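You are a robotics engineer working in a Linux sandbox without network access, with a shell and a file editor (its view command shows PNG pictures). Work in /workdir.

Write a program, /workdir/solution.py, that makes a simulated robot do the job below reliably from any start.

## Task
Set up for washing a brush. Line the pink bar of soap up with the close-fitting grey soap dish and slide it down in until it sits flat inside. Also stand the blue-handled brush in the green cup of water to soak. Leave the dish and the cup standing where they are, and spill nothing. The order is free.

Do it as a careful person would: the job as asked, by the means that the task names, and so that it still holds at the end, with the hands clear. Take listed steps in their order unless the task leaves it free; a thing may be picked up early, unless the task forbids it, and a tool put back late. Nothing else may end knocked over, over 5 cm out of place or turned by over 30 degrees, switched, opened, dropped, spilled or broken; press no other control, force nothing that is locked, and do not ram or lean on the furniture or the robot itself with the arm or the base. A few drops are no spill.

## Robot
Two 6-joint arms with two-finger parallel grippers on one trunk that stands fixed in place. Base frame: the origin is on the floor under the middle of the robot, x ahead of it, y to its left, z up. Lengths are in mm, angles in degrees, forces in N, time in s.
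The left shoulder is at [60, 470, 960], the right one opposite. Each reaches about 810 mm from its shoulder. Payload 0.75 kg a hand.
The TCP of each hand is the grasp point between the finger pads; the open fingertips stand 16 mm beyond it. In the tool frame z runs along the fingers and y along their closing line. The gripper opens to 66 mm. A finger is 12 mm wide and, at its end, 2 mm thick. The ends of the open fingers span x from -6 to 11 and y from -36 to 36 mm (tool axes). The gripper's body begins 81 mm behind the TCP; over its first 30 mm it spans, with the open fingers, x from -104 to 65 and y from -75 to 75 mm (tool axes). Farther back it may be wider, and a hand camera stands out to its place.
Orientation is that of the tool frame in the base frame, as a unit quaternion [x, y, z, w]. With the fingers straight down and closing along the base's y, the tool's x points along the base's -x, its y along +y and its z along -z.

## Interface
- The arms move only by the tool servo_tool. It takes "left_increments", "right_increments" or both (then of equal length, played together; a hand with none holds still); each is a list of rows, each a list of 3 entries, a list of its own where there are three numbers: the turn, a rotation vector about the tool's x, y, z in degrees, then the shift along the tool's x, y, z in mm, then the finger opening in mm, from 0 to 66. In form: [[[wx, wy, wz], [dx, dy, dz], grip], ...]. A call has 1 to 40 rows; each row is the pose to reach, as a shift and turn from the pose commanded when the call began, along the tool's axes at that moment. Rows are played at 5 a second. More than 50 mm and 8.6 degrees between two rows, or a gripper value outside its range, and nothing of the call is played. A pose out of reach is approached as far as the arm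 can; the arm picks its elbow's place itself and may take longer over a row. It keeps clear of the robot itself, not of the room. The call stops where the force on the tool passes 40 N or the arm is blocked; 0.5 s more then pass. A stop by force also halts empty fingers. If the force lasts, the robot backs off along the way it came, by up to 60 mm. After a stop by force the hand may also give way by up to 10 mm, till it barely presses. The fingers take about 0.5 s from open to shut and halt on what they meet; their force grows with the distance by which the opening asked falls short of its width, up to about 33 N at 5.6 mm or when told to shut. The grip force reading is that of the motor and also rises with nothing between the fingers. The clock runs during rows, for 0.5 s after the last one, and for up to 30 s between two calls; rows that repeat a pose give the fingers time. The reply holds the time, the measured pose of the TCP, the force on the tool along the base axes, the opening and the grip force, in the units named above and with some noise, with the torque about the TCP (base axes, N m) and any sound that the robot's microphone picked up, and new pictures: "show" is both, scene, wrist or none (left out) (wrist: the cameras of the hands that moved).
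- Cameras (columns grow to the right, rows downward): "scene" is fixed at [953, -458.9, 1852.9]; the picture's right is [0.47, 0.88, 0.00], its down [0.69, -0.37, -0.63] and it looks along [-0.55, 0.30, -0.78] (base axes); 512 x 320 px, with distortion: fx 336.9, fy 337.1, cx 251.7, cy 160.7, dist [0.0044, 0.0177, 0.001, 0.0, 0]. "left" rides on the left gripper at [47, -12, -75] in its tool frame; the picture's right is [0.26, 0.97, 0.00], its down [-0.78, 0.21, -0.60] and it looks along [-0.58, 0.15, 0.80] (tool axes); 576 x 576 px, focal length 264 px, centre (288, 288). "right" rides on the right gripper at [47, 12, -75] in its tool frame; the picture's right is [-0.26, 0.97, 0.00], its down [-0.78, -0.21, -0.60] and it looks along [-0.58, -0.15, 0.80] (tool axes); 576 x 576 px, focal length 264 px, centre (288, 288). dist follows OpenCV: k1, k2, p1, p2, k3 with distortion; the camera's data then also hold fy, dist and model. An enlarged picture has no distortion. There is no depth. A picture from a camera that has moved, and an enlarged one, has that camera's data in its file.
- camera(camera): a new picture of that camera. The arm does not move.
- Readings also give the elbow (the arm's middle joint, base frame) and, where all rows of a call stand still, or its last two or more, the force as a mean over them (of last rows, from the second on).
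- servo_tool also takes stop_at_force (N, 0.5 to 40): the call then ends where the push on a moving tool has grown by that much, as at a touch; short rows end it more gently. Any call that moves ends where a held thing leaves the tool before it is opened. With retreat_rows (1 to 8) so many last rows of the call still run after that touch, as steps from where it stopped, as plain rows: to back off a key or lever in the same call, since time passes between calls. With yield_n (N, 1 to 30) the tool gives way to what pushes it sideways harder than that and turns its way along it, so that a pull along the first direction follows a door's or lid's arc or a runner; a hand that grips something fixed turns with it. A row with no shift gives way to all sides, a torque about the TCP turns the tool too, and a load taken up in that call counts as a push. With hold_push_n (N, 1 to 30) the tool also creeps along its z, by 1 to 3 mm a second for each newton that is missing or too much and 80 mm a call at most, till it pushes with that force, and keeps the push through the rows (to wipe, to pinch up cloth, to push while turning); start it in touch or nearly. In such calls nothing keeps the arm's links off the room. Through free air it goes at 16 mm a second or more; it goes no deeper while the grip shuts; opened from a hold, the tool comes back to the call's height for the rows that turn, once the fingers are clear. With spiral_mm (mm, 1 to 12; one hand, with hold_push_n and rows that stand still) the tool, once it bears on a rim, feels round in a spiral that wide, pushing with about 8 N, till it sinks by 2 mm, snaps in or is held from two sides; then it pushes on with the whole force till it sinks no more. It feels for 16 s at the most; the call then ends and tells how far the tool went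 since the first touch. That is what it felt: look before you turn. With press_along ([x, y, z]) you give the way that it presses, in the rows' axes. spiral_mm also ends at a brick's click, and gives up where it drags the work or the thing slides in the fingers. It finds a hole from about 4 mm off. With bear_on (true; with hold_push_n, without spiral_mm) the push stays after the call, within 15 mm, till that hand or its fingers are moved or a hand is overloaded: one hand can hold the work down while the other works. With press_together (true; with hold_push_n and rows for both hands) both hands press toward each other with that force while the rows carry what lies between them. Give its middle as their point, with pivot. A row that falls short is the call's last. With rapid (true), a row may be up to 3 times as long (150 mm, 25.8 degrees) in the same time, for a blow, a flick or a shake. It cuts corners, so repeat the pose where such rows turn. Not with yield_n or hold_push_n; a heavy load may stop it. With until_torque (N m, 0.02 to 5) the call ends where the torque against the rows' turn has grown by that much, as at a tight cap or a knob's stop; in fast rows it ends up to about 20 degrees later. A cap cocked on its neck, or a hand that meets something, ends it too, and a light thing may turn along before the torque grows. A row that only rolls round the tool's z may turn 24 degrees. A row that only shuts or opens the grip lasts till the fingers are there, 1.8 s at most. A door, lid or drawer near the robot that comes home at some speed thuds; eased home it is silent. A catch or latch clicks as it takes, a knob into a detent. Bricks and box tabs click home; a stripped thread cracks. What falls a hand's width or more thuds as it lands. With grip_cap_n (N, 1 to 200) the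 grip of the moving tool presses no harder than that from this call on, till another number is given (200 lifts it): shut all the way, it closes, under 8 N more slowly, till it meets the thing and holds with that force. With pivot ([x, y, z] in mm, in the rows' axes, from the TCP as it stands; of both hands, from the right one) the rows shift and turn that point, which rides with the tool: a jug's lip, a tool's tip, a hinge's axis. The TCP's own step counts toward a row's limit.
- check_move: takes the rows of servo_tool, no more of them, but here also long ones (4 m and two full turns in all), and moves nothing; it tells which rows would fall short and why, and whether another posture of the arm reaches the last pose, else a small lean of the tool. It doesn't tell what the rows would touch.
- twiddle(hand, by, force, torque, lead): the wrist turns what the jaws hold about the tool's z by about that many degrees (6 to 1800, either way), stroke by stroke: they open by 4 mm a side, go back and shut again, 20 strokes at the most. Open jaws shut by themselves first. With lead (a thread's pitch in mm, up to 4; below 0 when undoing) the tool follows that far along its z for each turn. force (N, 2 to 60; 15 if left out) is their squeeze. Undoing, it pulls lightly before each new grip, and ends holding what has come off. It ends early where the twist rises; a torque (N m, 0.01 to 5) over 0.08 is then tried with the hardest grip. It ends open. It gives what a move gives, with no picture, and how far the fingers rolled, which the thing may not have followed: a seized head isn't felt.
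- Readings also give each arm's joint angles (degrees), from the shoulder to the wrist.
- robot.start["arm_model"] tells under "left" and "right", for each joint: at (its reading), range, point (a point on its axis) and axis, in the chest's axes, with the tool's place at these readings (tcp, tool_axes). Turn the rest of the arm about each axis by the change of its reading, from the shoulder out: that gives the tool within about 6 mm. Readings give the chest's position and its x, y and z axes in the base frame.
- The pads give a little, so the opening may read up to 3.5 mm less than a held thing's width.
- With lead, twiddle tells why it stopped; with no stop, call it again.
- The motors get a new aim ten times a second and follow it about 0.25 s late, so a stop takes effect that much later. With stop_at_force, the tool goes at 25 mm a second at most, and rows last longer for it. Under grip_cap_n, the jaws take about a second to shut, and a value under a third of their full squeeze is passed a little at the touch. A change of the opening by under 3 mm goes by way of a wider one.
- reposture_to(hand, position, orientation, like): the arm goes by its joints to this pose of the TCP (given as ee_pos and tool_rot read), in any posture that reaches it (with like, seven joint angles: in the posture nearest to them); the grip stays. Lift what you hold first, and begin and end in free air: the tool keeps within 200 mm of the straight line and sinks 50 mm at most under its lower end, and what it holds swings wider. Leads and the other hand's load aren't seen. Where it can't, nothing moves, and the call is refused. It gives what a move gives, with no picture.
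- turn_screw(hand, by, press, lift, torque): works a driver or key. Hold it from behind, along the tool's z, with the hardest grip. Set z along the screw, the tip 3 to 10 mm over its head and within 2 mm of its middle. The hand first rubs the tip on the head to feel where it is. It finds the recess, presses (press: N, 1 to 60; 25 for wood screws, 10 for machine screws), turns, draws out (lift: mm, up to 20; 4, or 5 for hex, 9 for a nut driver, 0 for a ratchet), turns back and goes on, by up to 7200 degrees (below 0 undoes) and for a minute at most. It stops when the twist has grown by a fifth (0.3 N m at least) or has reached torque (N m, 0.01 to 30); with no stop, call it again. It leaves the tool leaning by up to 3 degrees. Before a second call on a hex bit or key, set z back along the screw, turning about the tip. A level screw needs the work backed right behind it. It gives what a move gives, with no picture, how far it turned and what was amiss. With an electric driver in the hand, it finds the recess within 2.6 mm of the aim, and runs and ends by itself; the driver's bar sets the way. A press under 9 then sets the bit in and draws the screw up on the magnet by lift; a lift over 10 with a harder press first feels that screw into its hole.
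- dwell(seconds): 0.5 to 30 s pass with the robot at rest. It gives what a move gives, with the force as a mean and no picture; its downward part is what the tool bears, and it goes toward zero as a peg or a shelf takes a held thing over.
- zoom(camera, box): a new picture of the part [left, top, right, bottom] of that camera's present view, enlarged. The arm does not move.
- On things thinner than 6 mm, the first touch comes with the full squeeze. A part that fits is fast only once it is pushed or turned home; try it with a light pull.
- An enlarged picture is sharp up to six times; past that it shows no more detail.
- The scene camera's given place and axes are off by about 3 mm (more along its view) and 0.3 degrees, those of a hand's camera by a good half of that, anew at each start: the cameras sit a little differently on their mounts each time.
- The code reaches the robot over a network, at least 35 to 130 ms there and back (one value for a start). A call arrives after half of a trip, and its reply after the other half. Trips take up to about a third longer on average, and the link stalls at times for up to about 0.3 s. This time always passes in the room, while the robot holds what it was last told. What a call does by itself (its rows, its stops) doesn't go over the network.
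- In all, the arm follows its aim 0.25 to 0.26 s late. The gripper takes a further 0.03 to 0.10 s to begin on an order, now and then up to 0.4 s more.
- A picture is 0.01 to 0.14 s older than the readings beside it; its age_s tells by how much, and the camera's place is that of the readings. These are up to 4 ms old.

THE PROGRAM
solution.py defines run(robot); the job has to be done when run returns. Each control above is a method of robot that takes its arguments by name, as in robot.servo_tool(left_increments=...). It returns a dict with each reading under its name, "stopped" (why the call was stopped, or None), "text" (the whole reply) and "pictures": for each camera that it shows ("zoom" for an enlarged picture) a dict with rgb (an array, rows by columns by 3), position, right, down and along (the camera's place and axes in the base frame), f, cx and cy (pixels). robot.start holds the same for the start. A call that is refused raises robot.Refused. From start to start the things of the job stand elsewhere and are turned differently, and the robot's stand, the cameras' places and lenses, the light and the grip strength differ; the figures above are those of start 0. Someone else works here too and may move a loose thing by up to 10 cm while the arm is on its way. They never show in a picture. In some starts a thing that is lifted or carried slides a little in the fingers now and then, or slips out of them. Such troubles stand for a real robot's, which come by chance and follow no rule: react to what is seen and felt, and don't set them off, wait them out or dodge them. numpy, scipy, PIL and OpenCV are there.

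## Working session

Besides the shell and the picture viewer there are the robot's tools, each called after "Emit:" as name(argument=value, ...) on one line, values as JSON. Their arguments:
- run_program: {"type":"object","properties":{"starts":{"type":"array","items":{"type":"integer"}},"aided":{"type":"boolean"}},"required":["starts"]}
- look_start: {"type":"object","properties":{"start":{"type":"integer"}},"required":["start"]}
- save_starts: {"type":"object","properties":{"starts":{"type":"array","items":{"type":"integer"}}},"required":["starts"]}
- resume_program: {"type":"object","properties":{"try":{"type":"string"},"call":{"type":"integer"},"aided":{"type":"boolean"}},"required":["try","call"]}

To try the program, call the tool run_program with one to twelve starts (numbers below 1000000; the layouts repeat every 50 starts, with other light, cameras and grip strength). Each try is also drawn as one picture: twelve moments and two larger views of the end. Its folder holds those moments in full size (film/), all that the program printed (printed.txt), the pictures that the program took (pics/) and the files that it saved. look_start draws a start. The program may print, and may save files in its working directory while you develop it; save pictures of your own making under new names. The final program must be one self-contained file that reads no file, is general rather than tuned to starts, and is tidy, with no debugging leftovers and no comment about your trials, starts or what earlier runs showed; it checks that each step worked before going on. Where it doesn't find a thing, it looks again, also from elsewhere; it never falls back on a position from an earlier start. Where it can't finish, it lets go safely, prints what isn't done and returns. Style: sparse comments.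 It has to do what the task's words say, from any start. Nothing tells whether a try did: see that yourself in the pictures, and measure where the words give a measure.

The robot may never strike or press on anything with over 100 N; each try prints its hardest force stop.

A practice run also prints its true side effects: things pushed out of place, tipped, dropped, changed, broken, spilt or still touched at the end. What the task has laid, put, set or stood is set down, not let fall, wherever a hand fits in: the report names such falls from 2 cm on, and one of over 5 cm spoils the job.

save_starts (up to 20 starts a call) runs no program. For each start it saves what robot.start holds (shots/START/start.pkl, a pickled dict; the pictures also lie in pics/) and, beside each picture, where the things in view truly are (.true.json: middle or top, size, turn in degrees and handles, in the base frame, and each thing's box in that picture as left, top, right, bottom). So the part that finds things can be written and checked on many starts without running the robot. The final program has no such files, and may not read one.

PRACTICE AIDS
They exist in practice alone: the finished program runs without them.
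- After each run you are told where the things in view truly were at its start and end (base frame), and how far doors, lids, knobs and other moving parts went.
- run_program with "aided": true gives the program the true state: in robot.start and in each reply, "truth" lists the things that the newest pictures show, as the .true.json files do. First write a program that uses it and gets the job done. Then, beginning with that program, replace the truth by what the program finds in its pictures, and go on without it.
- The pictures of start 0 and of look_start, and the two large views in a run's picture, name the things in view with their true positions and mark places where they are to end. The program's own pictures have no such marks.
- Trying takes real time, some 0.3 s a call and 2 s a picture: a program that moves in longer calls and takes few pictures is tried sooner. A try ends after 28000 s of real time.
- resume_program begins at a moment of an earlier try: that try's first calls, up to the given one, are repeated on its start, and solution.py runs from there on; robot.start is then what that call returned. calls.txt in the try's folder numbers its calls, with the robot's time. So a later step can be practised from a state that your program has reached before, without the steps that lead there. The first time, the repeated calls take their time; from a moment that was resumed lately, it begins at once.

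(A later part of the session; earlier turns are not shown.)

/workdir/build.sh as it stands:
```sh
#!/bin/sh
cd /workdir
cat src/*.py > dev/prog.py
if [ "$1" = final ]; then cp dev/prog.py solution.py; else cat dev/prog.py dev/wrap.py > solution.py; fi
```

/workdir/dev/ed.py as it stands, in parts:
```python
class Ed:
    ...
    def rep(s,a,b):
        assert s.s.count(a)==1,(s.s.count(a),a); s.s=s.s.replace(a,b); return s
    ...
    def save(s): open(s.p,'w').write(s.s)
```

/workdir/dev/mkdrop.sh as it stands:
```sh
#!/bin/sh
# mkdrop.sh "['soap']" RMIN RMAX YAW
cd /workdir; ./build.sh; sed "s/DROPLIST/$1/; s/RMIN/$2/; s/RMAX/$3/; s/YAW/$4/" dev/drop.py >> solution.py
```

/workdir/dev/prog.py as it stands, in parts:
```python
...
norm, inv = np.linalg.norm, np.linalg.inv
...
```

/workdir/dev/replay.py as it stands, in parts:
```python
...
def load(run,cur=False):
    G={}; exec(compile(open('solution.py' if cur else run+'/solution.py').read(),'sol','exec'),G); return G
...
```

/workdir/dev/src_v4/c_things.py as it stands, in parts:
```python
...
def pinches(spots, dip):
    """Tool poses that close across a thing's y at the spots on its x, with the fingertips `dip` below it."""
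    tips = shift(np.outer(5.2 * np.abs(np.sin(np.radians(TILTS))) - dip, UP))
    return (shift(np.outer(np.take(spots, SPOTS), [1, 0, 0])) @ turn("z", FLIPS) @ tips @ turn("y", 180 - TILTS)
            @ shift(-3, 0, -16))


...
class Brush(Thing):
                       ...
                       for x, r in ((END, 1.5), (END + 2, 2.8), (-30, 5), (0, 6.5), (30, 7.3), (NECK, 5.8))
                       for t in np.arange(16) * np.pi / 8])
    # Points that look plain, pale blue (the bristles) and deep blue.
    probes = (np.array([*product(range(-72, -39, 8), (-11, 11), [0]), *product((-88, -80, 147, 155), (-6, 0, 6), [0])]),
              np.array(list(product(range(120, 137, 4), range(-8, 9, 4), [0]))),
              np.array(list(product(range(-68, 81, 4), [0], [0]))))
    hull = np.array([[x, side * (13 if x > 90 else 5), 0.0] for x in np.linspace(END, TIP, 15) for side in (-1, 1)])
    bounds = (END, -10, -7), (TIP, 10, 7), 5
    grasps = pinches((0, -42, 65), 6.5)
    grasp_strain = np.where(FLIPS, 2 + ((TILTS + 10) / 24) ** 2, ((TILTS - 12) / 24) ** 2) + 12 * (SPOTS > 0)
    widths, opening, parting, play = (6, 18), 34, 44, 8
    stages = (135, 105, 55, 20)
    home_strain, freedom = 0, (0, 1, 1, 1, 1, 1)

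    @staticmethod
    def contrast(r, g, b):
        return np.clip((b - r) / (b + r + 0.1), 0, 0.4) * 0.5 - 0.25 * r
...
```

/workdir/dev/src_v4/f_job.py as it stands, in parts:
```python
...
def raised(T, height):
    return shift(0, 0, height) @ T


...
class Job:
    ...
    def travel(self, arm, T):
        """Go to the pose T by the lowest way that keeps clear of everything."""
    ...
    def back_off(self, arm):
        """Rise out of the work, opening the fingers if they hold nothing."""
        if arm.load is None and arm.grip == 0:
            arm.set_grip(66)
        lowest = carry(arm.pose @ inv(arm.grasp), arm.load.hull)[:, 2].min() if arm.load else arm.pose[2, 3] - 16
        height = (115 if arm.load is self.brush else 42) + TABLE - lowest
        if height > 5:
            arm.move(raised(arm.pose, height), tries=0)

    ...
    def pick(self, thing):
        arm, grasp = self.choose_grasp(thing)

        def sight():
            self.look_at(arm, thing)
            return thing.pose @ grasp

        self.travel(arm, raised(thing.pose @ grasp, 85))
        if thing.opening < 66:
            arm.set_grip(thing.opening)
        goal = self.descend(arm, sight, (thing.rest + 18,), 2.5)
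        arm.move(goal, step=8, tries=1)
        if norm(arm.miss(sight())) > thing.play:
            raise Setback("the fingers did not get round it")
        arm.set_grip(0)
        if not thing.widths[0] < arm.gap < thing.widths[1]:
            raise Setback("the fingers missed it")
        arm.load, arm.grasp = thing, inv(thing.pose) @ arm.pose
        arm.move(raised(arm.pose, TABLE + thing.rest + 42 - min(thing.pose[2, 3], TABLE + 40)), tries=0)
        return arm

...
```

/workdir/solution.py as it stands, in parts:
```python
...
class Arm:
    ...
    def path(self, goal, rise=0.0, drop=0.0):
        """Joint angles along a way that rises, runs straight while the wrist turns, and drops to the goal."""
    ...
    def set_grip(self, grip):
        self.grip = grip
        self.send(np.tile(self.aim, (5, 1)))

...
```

View /workdir/runs/022_start44/film.png

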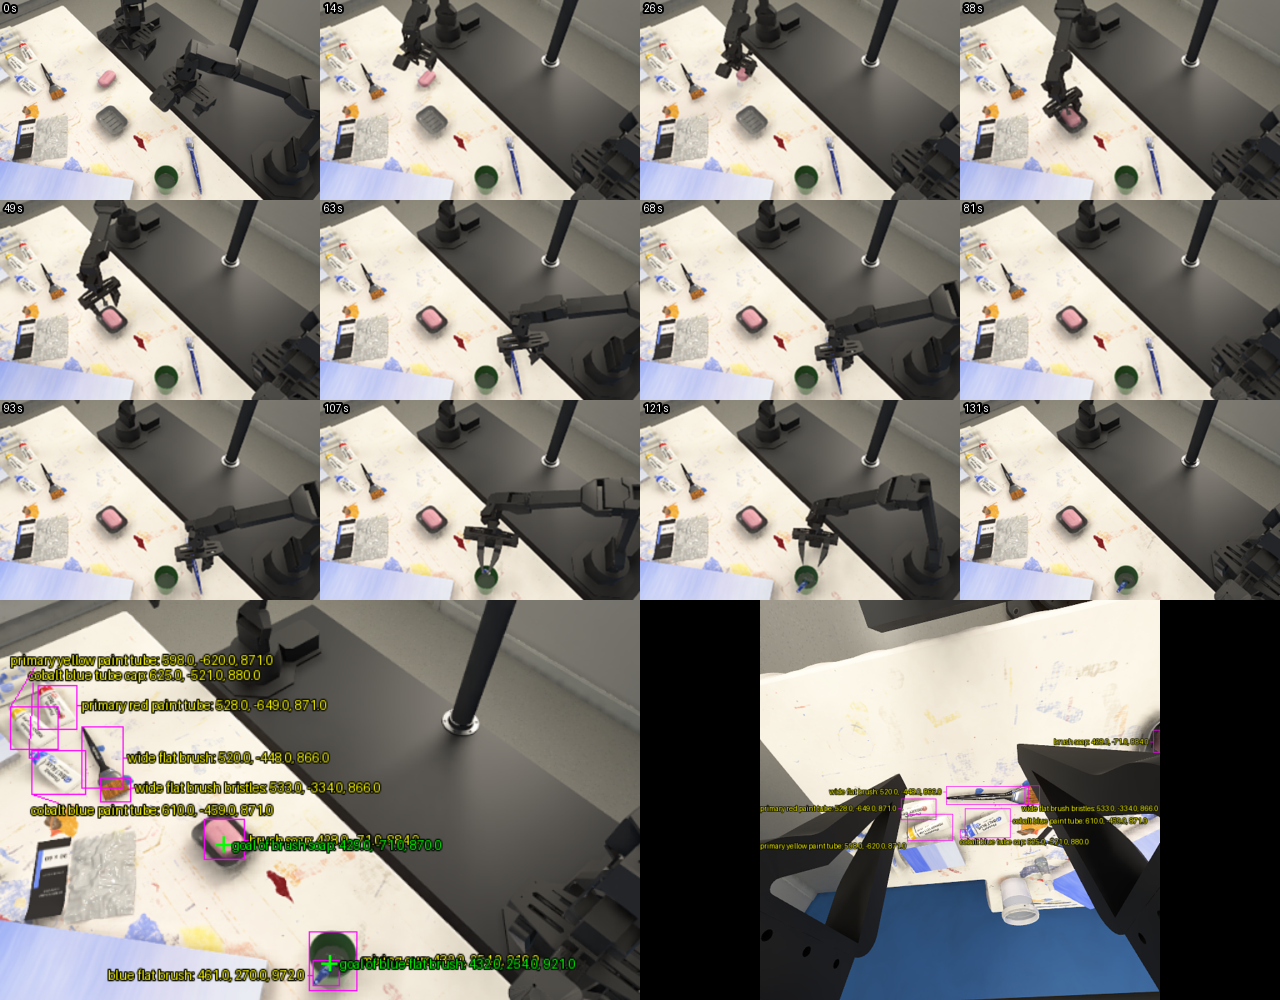

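```bash
cd /workdir && python - <<'E'
import pickle,numpy as np
log=pickle.load(open('runs/022_start44/log.pkl','rb'))
for i in (62,65,66,67,68,69,85,88):
    n,k,r=log[i]
    print(i,n,r['clock'],r['left_ee_pos'],r['left_wrist_force'],r['left_torque'],r['left_finger_gap'],r['left_finger_force'],r['left_joint angles'])
print(log[68][2]['text'][:700]); print(log[68][1])
print([ (t['name'],t.get('centre'),t.get('yaw')) for t in log[67][2]['truth']])
E
grep -h "grip left 0\|grip right 0" runs/022_*/dev.txt runs/019_*/dev.txt runs/018_*/dev.txt | awk '{print $6}' | sort -n | tr '\n' ' '
```

```text
62 servo_tool 67.5 [311.8, 282.0, 899.8] [0.1, -2.5, 6.5] [0.4, 0.25, 0.02] 33.9 0.1 [44.1, 1.9, 0.0, 121.0, -13.5, 60.7, -70.8]
65 servo_tool 70.3 [313.1, 284.4, 875.0] [1.4, -3.2, 11.8] [0.48, 0.44, 0.18] 34.2 0.1 [43.7, 4.4, 0.0, 123.4, -14.3, 55.4, -69.8]
0.0 11.9 12.0 12.1 12.1 12.2 12.2 12.2 12.2 12.2 12.2 12.2 12.2 12.2 12.2 12.2 12.3 12.3 12.3 12.3 12.3 12.3 12.3 12.4 12.4 12.4 12.5 12.5 12.5 12.5 12.5 12.5 12.5 12.5 12.5 12.6 12.6 12.6 12.6 12.6 12.8 12.8 12.9 13.0 13.3 51.7 52.8 52.9 52.9 52.9 52.9 52.9 53.0 53.0 53.0 53.0 53.0 53.0 53.1 53.1 53.1 53.1 53.1 53.1 53.2 53.2 53.2 53.2 53.3 53.3 53.3 53.3 53.3 53.4 53.4 53.4 53.5 53.5 53.5 53.5 53.5 53.6 53.6 53.6 53.7 53.8 53.8 53.9 53.9 53.9 53.9 54.1 Traceback (most recent call last):
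  File "<stdin>", line 5, in <module>
KeyError: 'clock'
```

```bash
cd /workdir && python - <<'E'
import pickle,glob,numpy as np,re
# force readings before/after shutting the fingers on the brush
rows=[]
for d in sorted(glob.glob('runs/01[6-9]_*')+glob.glob('runs/022_*')):
    log=pickle.load(open(d+'/log.pkl','rb'))
    prev=None
    for i,(n,k,r) in enumerate(log):
        if n=='servo_tool' and isinstance(r,dict):
            h='left' if 'left_increments' in k else 'right'
            g=k[h+'_increments'][-1][2]
            if prev and prev[0]==h and prev[1]==34 and g==0:
                rows.append((d[5:],i,np.round(prev[2]),np.round(r[h+'_wrist_force']),r[h+'_finger_gap']))
            prev=(h,g,r[h+'_wrist_force'])
for r in sorted(rows,key=lambda r:-np.linalg.norm(r[3]))[:14]: print(r)
print(len(rows), np.percentile([np.linalg.norm(r[3]) for r in rows],[50,75,90,95]))
E
```

```text
('019_start27', 74, array([-15.,  21.,  -2.]), array([-20.,  27.,   0.]), 12.5)
('016_start48', 72, array([ 32., -21.,  -0.]), array([ 27., -18.,  -0.]), 13.3)
('017_start15', 97, array([-21.,  15.,  -1.]), array([-22.,  16.,   2.]), 12.2)
('018_start9', 93, array([-5.,  8.,  2.]), array([-17.,  21.,   0.]), 12.8)
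('019_start28', 76, array([-5.,  7.,  5.]), array([ 16., -17.,  12.]), 12.3)
('017_start54', 74, array([ 2., -2.,  5.]), array([-21.,  13.,   0.]), 12.5)
('019_start39', 73, array([ 20., -20.,  -0.]), array([ 16., -16.,  -1.]), 12.4)
('018_start11', 41, array([-20.,  20.,  -2.]), array([-16.,  14.,  -0.]), 12.5)
('016_start23', 112, array([ 4., -3.,  6.]), array([ 13., -11.,  12.]), 12.5)
('018_start10', 70, array([  8., -10.,  -4.]), array([ 12., -16.,   0.]), 12.3)
('019_start24', 88, array([ 2., -2.,  5.]), array([-14.,  10.,   0.]), 12.6)
('016_start29', 107, array([-19.,  24.,  -2.]), array([-10.,  13.,   2.]), 12.6)
('018_start20', 97, array([ 3., -3.,  6.]), array([10., -7., 11.]), 12.3)
('019_start36', 139, array([ 5., -3.,  9.]), array([11., -7., 10.]), 12.3)
73 [ 9.43398113 14.17744688 21.17476663 26.55669057]
```

```bash
cd /workdir && python - <<'E'
import pickle,numpy as np
log=pickle.load(open('runs/022_start44/log.pkl','rb'))
for i in (62,65,68,69,85,88):
    n,k,r=log[i]
    print(i,n,r['clock'],r['left_ee_pos'],r['left_wrist_force'],r['left_torque'],r['left_finger_gap'],r['left_finger_force'],r['left_joint angles'])
print(log[68][2]['text'][:500]); print(log[68][1])
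E
```

```text
62 servo_tool 67.5 [311.8, 282.0, 899.8] [0.1, -2.5, 6.5] [0.4, 0.25, 0.02] 33.9 0.1 [44.1, 1.9, 0.0, 121.0, -13.5, 60.7, -70.8]
65 servo_tool 70.3 [313.1, 284.4, 875.0] [1.4, -3.2, 11.8] [0.48, 0.44, 0.18] 34.2 0.1 [43.7, 4.4, 0.0, 123.4, -14.3, 55.4, -69.8]
68 servo_tool 71.9 [312.7, 285.2, 874.9] [-0.2, -0.2, -0.6] [0.07, -0.06, -0.05] 26.9 0.1 [43.7, 4.4, 0.0, 123.5, -14.6, 55.5, -69.5]
69 servo_tool 73.6 [312.9, 285.0, 875.0] [1.0, 0.0, 1.5] [0.15, 0.19, 0.06] 65.9 0.1 [43.8, 4.4, 0.0, 123.5, -14.6, 55.5, -69.5]
85 servo_tool 95.7 [313.1, 284.2, 875.1] [0.4, -1.1, 8.5] [0.29, 0.28, 0.09] 33.9 0.0 [43.6, 4.7, 0.0, 123.1, -14.0, 55.9, -69.1]
88 servo_tool 98.1 [313.4, 284.1, 875.0] [-1.2, -0.1, 7.3] [-0.03, -0.05, -0.02] 12.5 30.0 [43.6, 4.7, 0.0, 123.0, -14.1, 55.8, -69.0]
clock: 71.9
left_ee_pos: [312.7, 285.2, 874.9]
left_tool_rot: [0.869, 0.483, 0.093, -0.051]
left_wrist_force: [-0.2, -0.2, -0.6]
left_mean force: [0.04, -2.97, 13.73]
left_torque: [0.07, -0.06, -0.05]
left_finger_gap: 26.9
left_finger_force: 0.1
left_joint angles: [43.7, 4.4, 0.0, 123.5, -14.6, 55.5, -69.5]
left_elbow: [119.0, 412.9, 1254.9]
right_ee_pos: [297.8, -470.0, 1158.7]
right_tool_rot: [-0.001, 1.0, 0.0, -0.004]
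right_wrist_force: [-1.5, 0.0, -1.0]
right_mean force: [-0.52, -0.76, 1.93]
{'left_increments': [[[-2.4656214884786807e-16, 3.4737159143701247e-16, -1.9906924548064734e-15], [0.0, -2.842170943040401e-14, -1.1368683772161603e-13], 0.0], [[-2.4656214884786807e-16, 3.4737159143701247e-16, -1.9906924548064734e-15], [0.0, -2.842170943040401e-14, -1.1368683772161603e-13], 0.0], [[-2.4656214884786807e-16, 3.4737159143701247e-16, -1.9906924548064734e-15], [0.0, -2.842170943040401e-14, -1.1368683772161603e-13], 0.0], [[-2.4656214884786807e-16, 3.4737159143701247e-16, -1.9906924548064734e-15], [0.0, -2.842170943040401e-14, -1.1368683772161603e-13], 0.0], [[-2.4656214884786807e-16, 3.4737159143701247e-16, -1.9906924548064734e-15], [0.0, -2.842170943040401e-14, -1.1368683772161603e-13], 0.0]], 'show': 'none'}
```

```bash
cd /workdir && python - <<'E'
import pickle,numpy as np
log=pickle.load(open('runs/022_start47/log.pkl','rb'))
for i in range(55,139):
    n,k,r=log[i]
    t={x['name']:x for x in r.get('truth',[])}
    if 'mixing cup' in t or n=='servo_tool':
        print(i,n,r.get('clock'),r.get('left_ee_pos'),r.get('left_wrist_force'),r.get('left_finger_gap'),'cup',t.get('mixing cup',{}).get('centre'),'brush',t.get('blue flat brush',{}).get('centre'))
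E
```

```text
55 zoom None None None None cup [517.0, 166.0, 910.0] brush [410.0, 238.0, 866.0]
56 zoom None None None None cup [517.0, 166.0, 910.0] brush [410.0, 238.0, 866.0]
57 zoom None None None None cup [517.0, 166.0, 910.0] brush [410.0, 238.0, 866.0]
58 zoom None None None None cup [517.0, 166.0, 910.0] brush [410.0, 238.0, 866.0]
59 zoom None None None None cup [517.0, 166.0, 910.0] brush [410.0, 238.0, 866.0]
60 servo_tool 69.6 [411.8, 248.3, 964.3] [-9.5, 6.4, 0.6] 66.0 cup [517.0, 166.0, 910.0] brush [410.0, 238.0, 866.0]
61 servo_tool 71.4 [411.6, 247.2, 964.4] [-11.5, 6.6, -2.1] 34.0 cup [517.0, 166.0, 910.0] brush [410.0, 238.0, 866.0]
62 camera None None None None cup [517.0, 166.0, 910.0] brush [410.0, 238.0, 866.0]
63 zoom None None None None cup [517.0, 166.0, 910.0] brush [410.0, 238.0, 866.0]
64 servo_tool 74.6 [414.9, 256.7, 906.0] [1.8, -2.2, 6.7] 34.0 cup [517.0, 166.0, 910.0] brush [443.0, 191.0, 866.0]
65 camera None None None None cup [517.0, 166.0, 910.0] brush [443.0, 191.0, 866.0]
66 zoom None None None None cup [517.0, 166.0, 910.0] brush [443.0, 191.0, 866.0]
67 servo_tool 77.5 [415.7, 258.5, 921.0] [-0.4, -0.3, -9.6] 34.0 cup [517.0, 166.0, 910.0] brush [443.0, 191.0, 866.0]
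68 servo_tool 81.9 [291.9, 464.5, 1162.0] [2.4, 0.8, -8.8] 34.0 cup [517.0, 166.0, 910.0] brush [443.0, 191.0, 866.0]
69 reposture_to 82.7 [296.0, 470.3, 1161.4] [-3.1, 2.0, 3.3] 34.0 cup [517.0, 166.0, 910.0] brush [443.0, 191.0, 866.0]
70 servo_tool 84.4 [296.6, 470.4, 1160.7] [0.2, 1.5, 5.6] 66.0 cup [517.0, 166.0, 910.0] brush [443.0, 191.0, 866.0]
71 zoom None None None None cup [517.0, 166.0, 910.0] brush [443.0, 191.0, 866.0]
72 zoom None None None None cup [517.0, 166.0, 910.0] brush [443.0, 191.0, 866.0]
73 zoom None None None None cup [517.0, 166.0, 910.0] brush [443.0, 191.0, 866.0]
74 zoom None None None None cup [517.0, 166.0, 910.0] brush [443.0, 191.0, 866.0]
75 zoom None None None None cup [517.0, 166.0, 910.0] brush [443.0, 191.0, 866.0]
76 zoom None None None None cup [517.0, 166.0, 910.0] brush [443.0, 191.0, 866.0]
77 servo_tool 88.8 [396.1, 315.3, 1082.9] [-15.3, 4.6, -6.8] 66.0 cup [517.0, 166.0, 910.0] brush [443.0, 191.0, 866.0]
78 servo_tool 92.0 [460.8, 219.1, 967.9] [-11.5, 2.4, 1.0] 66.0 cup [517.0, 166.0, 910.0] brush [443.0, 191.0, 866.0]
79 servo_tool 93.7 [460.8, 219.0, 967.8] [-9.8, 3.1, 0.6] 34.0 cup [517.0, 166.0, 910.0] brush [443.0, 191.0, 866.0]
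80 camera None None None None cup [517.0, 166.0, 910.0] brush [443.0, 191.0, 866.0]
81 servo_tool 96.6 [461.9, 216.9, 912.8] [4.4, 0.0, 6.0] 34.0 cup [517.0, 166.0, 910.0] brush [443.0, 191.0, 866.0]
82 servo_tool 98.0 [461.9, 216.7, 911.3] [3.6, 0.2, 6.3] 34.0 cup [517.0, 166.0, 910.0] brush [443.0, 191.0, 866.0]
83 camera None None None None cup [517.0, 166.0, 910.0] brush [443.0, 191.0, 866.0]
84 servo_tool 100.4 [463.2, 217.2, 887.4] [2.9, 0.0, 6.3] 34.1 cup [517.0, 166.0, 910.0] brush [443.0, 191.0, 866.0]
85 camera None None None None cup [517.0, 166.0, 910.0] brush [443.0, 191.0, 866.0]
86 servo_tool 102.6 [463.1, 217.8, 887.3] [-4.5, 2.6, 8.3] 12.3 cup [517.0, 166.0, 910.0] brush [443.0, 191.0, 866.0]
87 servo_tool 105.2 [463.3, 219.4, 929.2] [-8.2, 2.7, -1.3] 0.0 cup [517.0, 166.0, 910.0] brush [445.0, 195.0, 866.0]
88 servo_tool 107.2 [463.5, 219.4, 929.4] [-8.8, 0.8, -0.6] 65.9 cup [519.0, 163.0, 911.0] brush [445.0, 195.0, 866.0]
89 servo_tool 110.8 [374.7, 345.2, 1100.5] [15.5, -3.4, 6.1] 66.0 cup [519.0, 164.0, 910.0] brush [445.0, 195.0, 866.0]
90 servo_tool 114.1 [294.6, 464.4, 1161.9] [2.0, -0.5, -9.5] 66.0 cup [519.0, 164.0, 910.0] brush [445.0, 195.0, 866.0]
91 reposture_to 114.9 [299.0, 470.1, 1159.2] [6.2, 2.0, 9.1] 66.0 cup [519.0, 164.0, 910.0] brush [445.0, 195.0, 866.0]
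92 zoom None None None None cup [519.0, 164.0, 910.0] brush [445.0, 195.0, 866.0]
93 zoom None None None None cup [519.0, 164.0, 910.0] brush [445.0, 195.0, 866.0]
94 zoom None None None None cup [519.0, 164.0, 910.0] brush [445.0, 195.0, 866.0]
95 zoom None None None None cup [519.0, 164.0, 910.0] brush [445.0, 195.0, 866.0]
96 zoom None None None None cup [519.0, 164.0, 910.0] brush [445.0, 195.0, 866.0]
97 servo_tool 119.2 [399.2, 317.5, 1081.9] [-14.8, 3.6, -6.1] 66.0 cup [519.0, 164.0, 910.0] brush [445.0, 195.0, 866.0]
98 servo_tool 122.4 [462.0, 222.5, 968.7] [-6.4, 1.8, 2.6] 66.0 cup [519.0, 164.0, 910.0] brush [445.0, 195.0, 866.0]
99 servo_tool 124.2 [462.0, 222.4, 968.4] [-7.7, 2.3, 2.2] 34.0 cup [519.0, 164.0, 910.0] brush [445.0, 195.0, 866.0]
100 camera None None None None cup [519.0, 164.0, 910.0] brush [445.0, 195.0, 866.0]
101 servo_tool 126.9 [464.7, 220.9, 913.0] [4.5, 0.0, 6.2] 34.0 cup [519.0, 164.0, 910.0] brush [445.0, 195.0, 866.0]
102 servo_tool 128.3 [464.5, 219.7, 911.2] [0.8, 0.5, 5.5] 34.0 cup [519.0, 164.0, 910.0] brush [445.0, 195.0, 866.0]
103 camera None None None None cup [519.0, 164.0, 910.0] brush [445.0, 195.0, 866.0]
104 servo_tool 130.3 [466.3, 222.2, 911.1] [-19.3, 4.4, 0.2] 34.0 cup [519.0, 164.0, 910.0] brush [445.0, 195.0, 866.0]
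105 camera None None None None cup [519.0, 164.0, 910.0] brush [445.0, 195.0, 866.0]
106 servo_tool 132.8 [465.5, 221.9, 887.5] [3.2, -0.5, 6.0] 34.1 cup [519.0, 164.0, 910.0] brush [445.0, 195.0, 866.0]
107 servo_tool 134.2 [465.6, 222.0, 887.5] [0.1, 0.7, 7.1] 34.2 cup [519.0, 164.0, 910.0] brush [445.0, 195.0, 866.0]
108 camera None None None None cup [519.0, 164.0, 910.0] brush [445.0, 195.0, 866.0]
109 servo_tool 136.3 [465.1, 222.2, 887.4] [-0.2, 2.3, 8.0] 12.3 cup [519.0, 164.0, 910.0] brush [445.0, 195.0, 866.0]
110 servo_tool 138.7 [464.7, 222.9, 927.1] [-1.6, -1.4, -8.5] 12.3 cup [519.0, 164.0, 910.0] brush [445.0, 196.0, 906.0]
111 camera None None None None cup [519.0, 164.0, 910.0] brush [445.0, 196.0, 906.0]
112 zoom None None None None cup [519.0, 164.0, 910.0] brush [445.0, 196.0, 906.0]
113 zoom None None None None cup [519.0, 164.0, 910.0] brush [445.0, 196.0, 906.0]
114 servo_tool 144.4 [496.5, 183.5, 1074.4] [1.2, 1.9, -7.2] 12.2 cup [519.0, 164.0, 910.0] brush [509.0, 166.0, 1045.0]
115 servo_tool 149.2 [531.5, 146.9, 1145.8] [0.8, 1.3, 3.1] 12.3 cup [519.0, 164.0, 910.0] brush [536.0, 137.0, 1114.0]
116 camera None None None None cup [519.0, 164.0, 910.0] brush [536.0, 137.0, 1114.0]
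117 zoom None None None None cup [519.0, 164.0, 910.0] brush [536.0, 137.0, 1114.0]
118 servo_tool 152.1 [530.2, 148.6, 1121.2] [3.0, -1.6, 6.7] 12.3 cup [519.0, 164.0, 910.0] brush [533.0, 141.0, 1089.0]
119 camera None None None None cup [519.0, 164.0, 910.0] brush [533.0, 141.0, 1089.0]
120 zoom None None None None cup [519.0, 164.0, 910.0] brush [533.0, 141.0, 1088.0]
121 servo_tool 155.3 [531.5, 148.4, 1067.9] [3.8, -2.1, 9.1] 12.3 cup [519.0, 164.0, 910.0] brush [532.0, 143.0, 1034.0]
122 camera None None None None cup [519.0, 164.0, 910.0] brush [532.0, 143.0, 1034.0]
123 zoom None None None None cup [519.0, 164.0, 910.0] brush [532.0, 143.0, 1034.0]
124 servo_tool 158.7 [532.7, 149.5, 1039.3] [26.0, -13.5, 7.0] 12.0 cup [519.0, 164.0, 910.0] brush [533.0, 144.0, 1004.0]
125 servo_tool 160.3 [532.8, 148.8, 1034.2] [-9.4, 7.0, -2.5] 12.0 cup [519.0, 164.0, 910.0] brush [533.0, 144.0, 999.0]
126 camera None None None None cup [519.0, 164.0, 910.0] brush [533.0, 144.0, 999.0]
127 zoom None None None None cup [519.0, 164.0, 910.0] brush [533.0, 143.0, 999.0]
128 servo_tool 164.2 [532.8, 147.9, 1016.1] [3.8, -2.3, 6.7] 12.0 cup [519.0, 164.0, 910.0] brush [532.0, 143.0, 981.0]
129 servo_tool 165.9 [533.1, 147.3, 1015.3] [4.1, -1.8, 5.6] 44.0 cup [519.0, 164.0, 910.0] brush [535.0, 136.0, 972.0]
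130 servo_tool 168.9 [516.6, 172.2, 1076.7] [-1.6, -0.9, -9.2] 44.0 cup [519.0, 164.0, 910.0] brush [535.0, 136.0, 972.0]
131 camera None None None None cup [519.0, 164.0, 910.0] brush [535.0, 136.0, 972.0]
132 zoom None None None None cup [519.0, 164.0, 910.0] brush [535.0, 136.0, 972.0]
133 servo_tool 174.9 [291.7, 464.0, 1161.2] [12.8, -1.8, 8.6] 44.0 cup [519.0, 164.0, 910.0] brush [535.0, 136.0, 972.0]
134 reposture_to 175.7 [295.7, 470.2, 1161.0] [-2.8, 1.1, 2.7] 44.0 cup [519.0, 164.0, 910.0] brush [535.0, 136.0, 972.0]
135 servo_tool 177.5 [296.6, 470.3, 1160.5] [-0.4, 1.9, 4.5] 66.0 cup [519.0, 164.0, 910.0] brush [535.0, 136.0, 972.0]
136 zoom None None None None cup [519.0, 164.0, 910.0] brush [535.0, 136.0, 972.0]
137 zoom None None None None cup [519.0, 164.0, 910.0] brush [535.0, 136.0, 972.0]
138 zoom None None None None cup [519.0, 164.0, 910.0] brush [535.0, 136.0, 972.0]
```

View /workdir/runs/022_start47/film.png

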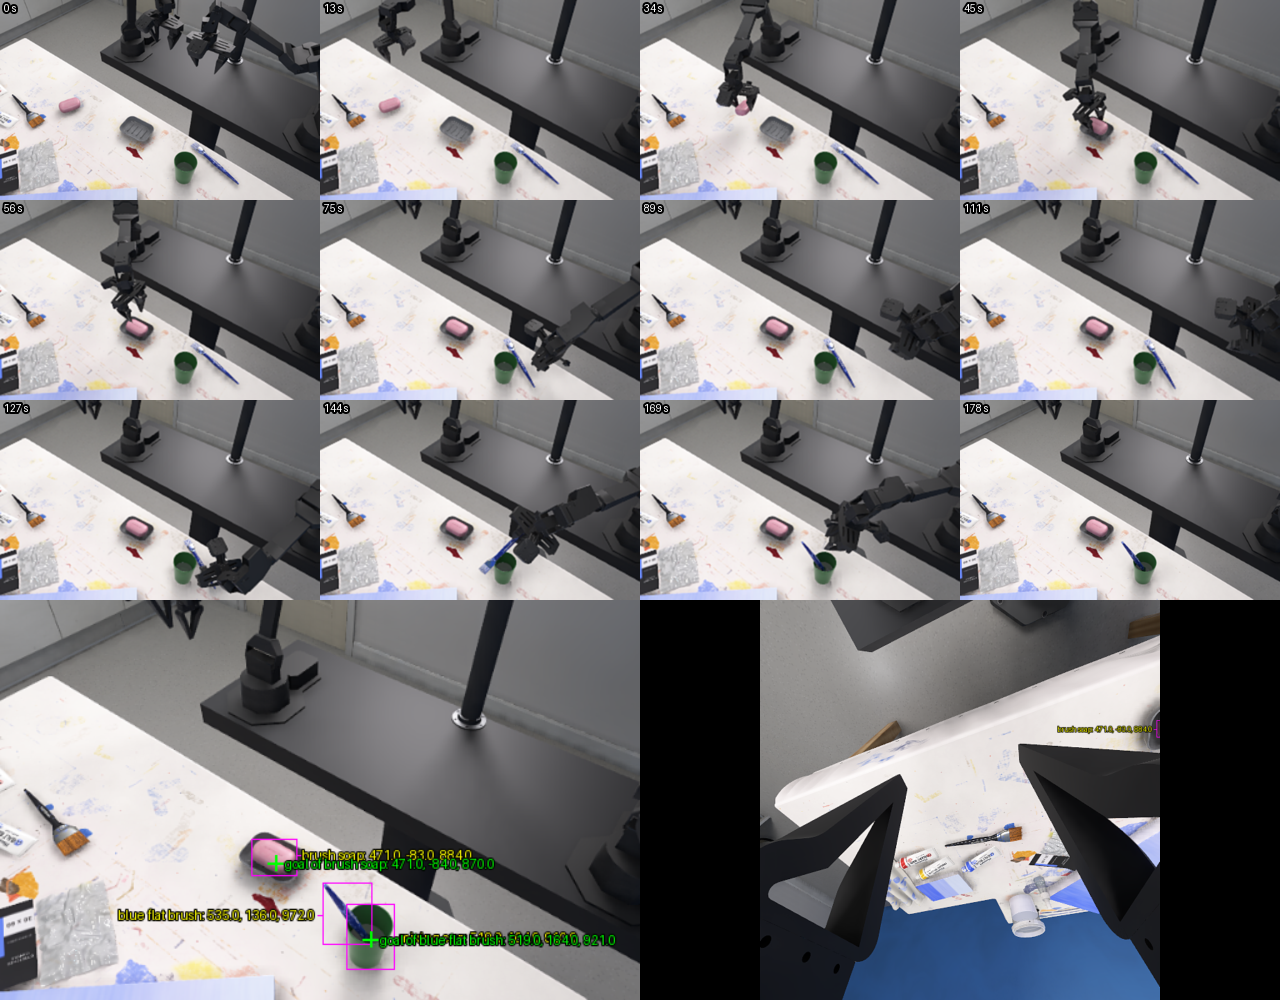

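```bash
cd /workdir && cat dev/ed.py && python - <<'E'
import sys; sys.path.insert(0,'dev')
from ed import Ed
e=Ed('f_job.py')
e.rep("""        if arm.load is None and arm.grip == 0:
            arm.set_grip(66)
""","""        if arm.load is None and arm.grip == 0:
            arm.set_grip(min(arm.gap + 14, 66))
""")
e.rep("""        self.travel(arm, raised(thing.pose @ grasp, 85))
        if thing.opening < 66:
            arm.set_grip(thing.opening)
""","""        if thing.opening < 66:
            arm.set_grip(thing.opening)
        self.travel(arm, raised(thing.pose @ grasp, 85))
""")
e.save()
e=Ed('c_things.py')
e.rep("pinches((0, -42, 65), 6.5)","pinches((0, -42, 65), 5.6)")
e.save()
E
dev/mkdrop.sh "['brush']" 0 0 0; tail -8 solution.py
```

```text
class Ed:
    def __init__(s,p): s.p='/workdir/src/'+p; s.s=open(s.p).read()
    def rep(s,a,b):
        assert s.s.count(a)==1,(s.s.count(a),a); s.s=s.s.replace(a,b); return s
    def between(s,a,b,new):
        assert s.s.count(a)==1,(s.s.count(a),a); i=s.s.index(a); j=s.s.index(b,i); s.s=s.s[:i]+new+s.s[j:]; return s
    def save(s): open(s.p,'w').write(s.s)
    raise Setback('dropped on purpose')
Job.place = place
if 'brush' not in DROP:
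    _survey = Job.survey
    Job.survey = lambda s: [t for t in _survey(s) if t is s.soap]
if 'soap' not in DROP:
    _survey = Job.survey
    Job.survey = lambda s: [t for t in _survey(s) if t is s.brush]
```

Emit:
run_program(starts=[0,2,7,13,19,24,30,44], aided=true)

```text
start 0: the program ran to its end; ended at 128 s after 98 calls; force stops 0; side effects: none; picture: runs/023_start0/film.png
truly, at the start (base frame, mm): brush soap middle [555.0, -266.0, 875.0], turned -43.0 degrees; soap dish top [416.0, -173.0, 870.0], turned 48.0 degrees; blue flat brush middle [566.0, 24.0, 866.0], turned -124.0 degrees; mixing cup middle [578.0, 333.0, 910.0], turned -23.0 degrees; blue flat brush bristles middle [507.0, -63.0, 864.0], turned to 0.4 degrees (shut 0.0, open 55.0); soap dish middle [416.0, -173.0, 872.0], turned 48.0 degrees
truly, at the end (base frame, mm): brush soap middle [555.0, -266.0, 875.0], turned -43.0 degrees; soap dish top [416.0, -173.0, 870.0], turned 48.0 degrees; blue flat brush middle [588.0, 301.0, 972.0], turned 107.0 degrees; mixing cup middle [578.0, 333.0, 910.0], turned -23.0 degrees; soap dish middle [416.0, -173.0, 872.0], turned 48.0 degrees
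truly, parts that move: blue flat brush bristles turns from 0 (shut) to 55 (open) degrees: 0.4 at the start, 0 to 0.4 on the way, 0.2 at the end; wide flat brush bristles turns from 0 (shut) to 55 (open) degrees: 0.6 at the start, 0.6 to 0.6 on the way, 0.6 at the end
Done: the soap lies in the dish and the brush stands in the cup.
cpu 26 calls 98

start 2: the program ran to its end; ended at 209 s after 155 calls; force stops 0; side effects: none; picture: runs/023_start2/film.png
truly, at the start (base frame, mm): brush soap middle [457.0, -263.0, 875.0], turned 29.0 degrees; soap dish top [529.0, -86.0, 870.0], turned -139.0 degrees; blue flat brush middle [487.0, 33.0, 866.0], turned -168.0 degrees; mixing cup middle [520.0, 174.0, 910.0], turned -138.0 degrees; blue flat brush bristles middle [384.0, 11.0, 864.0], turned to 0.4 degrees (shut 0.0, open 55.0); soap dish middle [529.0, -86.0, 872.0], turned -139.0 degrees
truly, at the end (base frame, mm): brush soap middle [457.0, -263.0, 875.0], turned 29.0 degrees; soap dish top [529.0, -86.0, 870.0], turned -139.0 degrees; blue flat brush middle [514.0, 142.0, 973.0], turned 77.0 degrees; mixing cup middle [520.0, 174.0, 910.0], turned -138.0 degrees
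truly, parts that move: blue flat brush bristles turns from 0 (shut) to 55 (open) degrees: 0.4 at the start, -2.1 to 0.4 on the way, 0.3 at the end
DROP brush [59.6 46.3 12.0] yaw 93.6 pitch -0.0 rol
Setback with the brush: dropped on purpose.
Setback with the brush: the brush is not where it was.
Done: the soap lies in the dish and the brush stands in the cup.
cpu 26 calls 155

start 7: the program ran to its end; ended at 107 s after 102 calls; force stops 0; side effects: none; picture: runs/023_start7/film.png
truly, at the start (base frame, mm): brush soap middle [510.0, -222.0, 875.0], turned 87.0 degrees; soap dish top [461.0, -47.0, 870.0], turned 148.0 degrees; blue flat brush middle [388.0, 292.0, 866.0], turned -76.0 degrees; mixing cup middle [531.0, 249.0, 910.0], turned 53.0 degrees; blue flat brush bristles middle [413.0, 190.0, 864.0], turned to 0.4 degrees (shut 0.0, open 55.0); soap dish middle [461.0, -47.0, 872.0], turned 148.0 degrees; wide flat brush middle [620.0, -448.0, 866.0], turned 83.0 degrees
truly, at the end (base frame, mm): brush soap middle [510.0, -222.0, 875.0], turned 87.0 degrees; soap dish top [461.0, -47.0, 870.0], turned 148.0 degrees; blue flat brush middle [550.0, 223.0, 972.0], turned 127.0 degrees; mixing cup middle [531.0, 249.0, 910.0], turned 53.0 degrees; wide flat brush middle [620.0, -448.0, 866.0], turned 83.0 degrees
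truly, parts that move: blue flat brush bristles turns from 0 (shut) to 55 (open) degrees: 0.4 at the start, 0.1 to 8.8 on the way, 8.8 at the end
DROP brush [ 27.7 -51.1  12.0] yaw 13.7 pitch -0.0 
Setback with the brush: dropped on purpose.
Done: the soap lies in the dish and the brush stands in the cup.
cpu 19 calls 102

start 13: the program ran to its end; ended at 123 s after 108 calls; force stops 0; side effects: none; picture: runs/023_start13/film.png
truly, at the start (base frame, mm): brush soap middle [502.0, -192.0, 875.0], turned -74.0 degrees; soap dish top [538.0, -3.0, 870.0], turned 81.0 degrees; blue flat brush middle [343.0, 200.0, 866.0], turned -101.0 degrees; mixing cup middle [439.0, 368.0, 910.0], turned -159.0 degrees; blue flat brush bristles middle [323.0, 97.0, 864.0], turned to 0.4 degrees (shut 0.0, open 55.0); soap dish middle [538.0, -3.0, 872.0], turned 81.0 degrees; wide flat brush middle [620.0, -498.0, 866.0], turned 83.0 degrees
truly, at the end (base frame, mm): brush soap middle [502.0, -192.0, 875.0], turned -74.0 degrees; soap dish top [538.0, -3.0, 870.0], turned 81.0 degrees; blue flat brush middle [439.0, 335.0, 973.0], turned 87.0 degrees; mixing cup middle [439.0, 368.0, 910.0], turned -159.0 degrees; wide flat brush middle [620.0, -498.0, 866.0], turned 83.0 degrees
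truly, parts that move: blue flat brush bristles turns from 0 (shut) to 55 (open) degrees: 0.4 at the start, 0 to 0.4 on the way, 0.3 at the end
Setback with the brush: the brush is not where it was.
DROP brush [-24.4 -52.8  12.0] yaw -13.6 pitch -0.0
Setback with the brush: dropped on purpose.
Done: the soap lies in the dish and the brush stands in the cup.
cpu 18 calls 108

start 19: the program ran to its end; ended at 126 s after 99 calls; force stops 0; side effects: none; picture: runs/023_start19/film.png
truly, at the start (base frame, mm): brush soap middle [472.0, -228.0, 875.0], turned -104.0 degrees; soap dish top [484.0, -30.0, 870.0], turned -148.0 degrees; blue flat brush middle [336.0, 231.0, 866.0], turned -86.0 degrees; mixing cup middle [483.0, 249.0, 910.0], turned -90.0 degrees; blue flat brush bristles middle [343.0, 127.0, 864.0], turned to 0.4 degrees (shut 0.0, open 55.0); soap dish middle [484.0, -30.0, 872.0], turned -148.0 degrees
truly, at the end (base frame, mm): brush soap middle [472.0, -228.0, 875.0], turned -104.0 degrees; soap dish top [484.0, -30.0, 870.0], turned -148.0 degrees; blue flat brush middle [484.0, 220.0, 973.0], turned 96.0 degrees; mixing cup middle [483.0, 254.0, 910.0], turned -94.0 degrees; wide flat brush middle [620.0, -498.0, 866.0], turned 83.0 degrees
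truly, parts that move: blue flat brush bristles turns from 0 (shut) to 55 (open) degrees: 0.4 at the start, -6.8 to 0.4 on the way, 0.4 at the end; wide flat brush bristles turns from 0 (shut) to 55 (open) degrees: 0.6 at the start, 0.6 to 0.6 on the way, 0.6 at the end
Setback with the brush: the brush is not where it was.
DROP brush [-48.4  -8.3  12.0] yaw 108.8 pitch -0.0
Setback with the brush: dropped on purpose.
Done: the soap lies in the dish and the brush stands in the cup.
cpu 18 calls 99

start 24: the program ran to its end; ended at 110 s after 91 calls; force stops 0; side effects: none; picture: runs/023_start24/film.png
truly, at the start (base frame, mm): brush soap middle [451.0, -408.0, 875.0], turned 172.0 degrees; soap dish top [526.0, -49.0, 870.0], turned 52.0 degrees; blue flat brush middle [402.0, 159.0, 866.0], turned -84.0 degrees; mixing cup middle [559.0, 288.0, 910.0], turned -124.0 degrees; blue flat brush bristles middle [412.0, 55.0, 864.0], turned to 0.4 degrees (shut 0.0, open 55.0); soap dish middle [526.0, -49.0, 872.0], turned 52.0 degrees
truly, at the end (base frame, mm): brush soap middle [451.0, -408.0, 875.0], turned 172.0 degrees; soap dish top [526.0, -49.0, 870.0], turned 52.0 degrees; blue flat brush middle [568.0, 256.0, 972.0], turned 107.0 degrees; mixing cup middle [558.0, 287.0, 910.0], turned -124.0 degrees
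truly, parts that move: blue flat brush bristles turns from 0 (shut) to 55 (open) degrees: 0.4 at the start, 0 to 0.4 on the way, 0.4 at the end
DROP brush [-0.5 49.8 12.0] yaw -166.3 pitch -0.0 r
Setback with the brush: dropped on purpose.
Done: the soap lies in the dish and the brush stands in the cup.
cpu 15 calls 91

start 30: the program ran to its end; ended at 162 s after 128 calls; force stops 0; side effects: none; picture: runs/023_start30/film.png
truly, at the start (base frame, mm): brush soap middle [534.0, -445.0, 875.0], turned -164.0 degrees; soap dish top [496.0, -157.0, 870.0], turned -146.0 degrees; blue flat brush middle [504.0, 37.0, 866.0], turned -106.0 degrees; mixing cup middle [552.0, 312.0, 910.0], turned 108.0 degrees; soap dish middle [496.0, -157.0, 872.0], turned -146.0 degrees; blue flat brush bristles middle [475.0, -64.0, 864.0], turned to 0.4 degrees (shut 0.0, open 55.0)
truly, at the end (base frame, mm): brush soap middle [534.0, -445.0, 875.0], turned -164.0 degrees; soap dish top [496.0, -157.0, 870.0], turned -146.0 degrees; blue flat brush middle [556.0, 279.0, 973.0], turned 96.0 degrees; mixing cup middle [552.0, 312.0, 910.0], turned 108.0 degrees
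truly, parts that move: blue flat brush bristles turns from 0 (shut) to 55 (open) degrees: 0.4 at the start, 0 to 0.5 on the way, 0.4 at the end; wide flat brush bristles turns from 0 (shut) to 55 (open) degrees: 0.6 at the start, 0.6 to 0.6 on the way, 0.6 at the end
Setback with the brush: the brush is not where it was.
Done: the soap lies in the dish and the brush stands in the cup.
cpu 27 calls 128

start 44: the program ran to its end; ended at 120 s after 103 calls; force stops 0; side effects: none; picture: runs/023_start44/film.png
truly, at the start (base frame, mm): brush soap middle [326.0, -262.0, 875.0], turned -160.0 degrees; soap dish top [429.0, -71.0, 870.0], turned 94.0 degrees; blue flat brush middle [309.0, 273.0, 866.0], turned -122.0 degrees; mixing cup middle [432.0, 254.0, 910.0], turned 73.0 degrees; blue flat brush bristles middle [253.0, 184.0, 864.0], turned to 0.4 degrees (shut 0.0, open 55.0); soap dish middle [429.0, -71.0, 872.0], turned 94.0 degrees
truly, at the end (base frame, mm): brush soap middle [326.0, -262.0, 875.0], turned -160.0 degrees; soap dish top [429.0, -71.0, 870.0], turned 94.0 degrees; blue flat brush middle [421.0, 223.0, 972.0], turned 71.0 degrees; mixing cup middle [432.0, 254.0, 910.0], turned 73.0 degrees; wide flat brush middle [520.0, -448.0, 866.0], turned 83.0 degrees; wide flat brush bristles middle [533.0, -334.0, 866.0], turned to 0.6 degrees (shut 0.0, open 55.0); primary red paint tube middle [528.0, -649.0, 871.0], turned -90.0 degrees; cobalt blue paint tube middle [610.0, -459.0, 871.0], turned -72.0 degrees; cobalt blue tube cap middle [625.0, -521.0, 880.0], turned -72.0 degrees; primary yellow paint tube middle [598.0, -620.0, 871.0], turned -78.0 degrees
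truly, parts that move: blue flat brush bristles turns from 0 (shut) to 55 (open) degrees: 0.4 at the start, -20.3 to 0.5 on the way, 0.5 at the end; wide flat brush bristles turns from 0 (shut) to 55 (open) degrees: 0.6 at the start, 0.6 to 0.6 on the way, 0.6 at the end
Setback with the brush: the brush is not where it was.
DROP brush [-49.1  24.4  12.0] yaw -101.5 pitch -0.
Setback with the brush: dropped on purpose.
Done: the soap lies in the dish and the brush stands in the cup.
cpu 19 calls 103
```

```bash
cd /workdir && dev/mkdrop.sh "['soap']" 62 85 10
```

```text
(no output)
```

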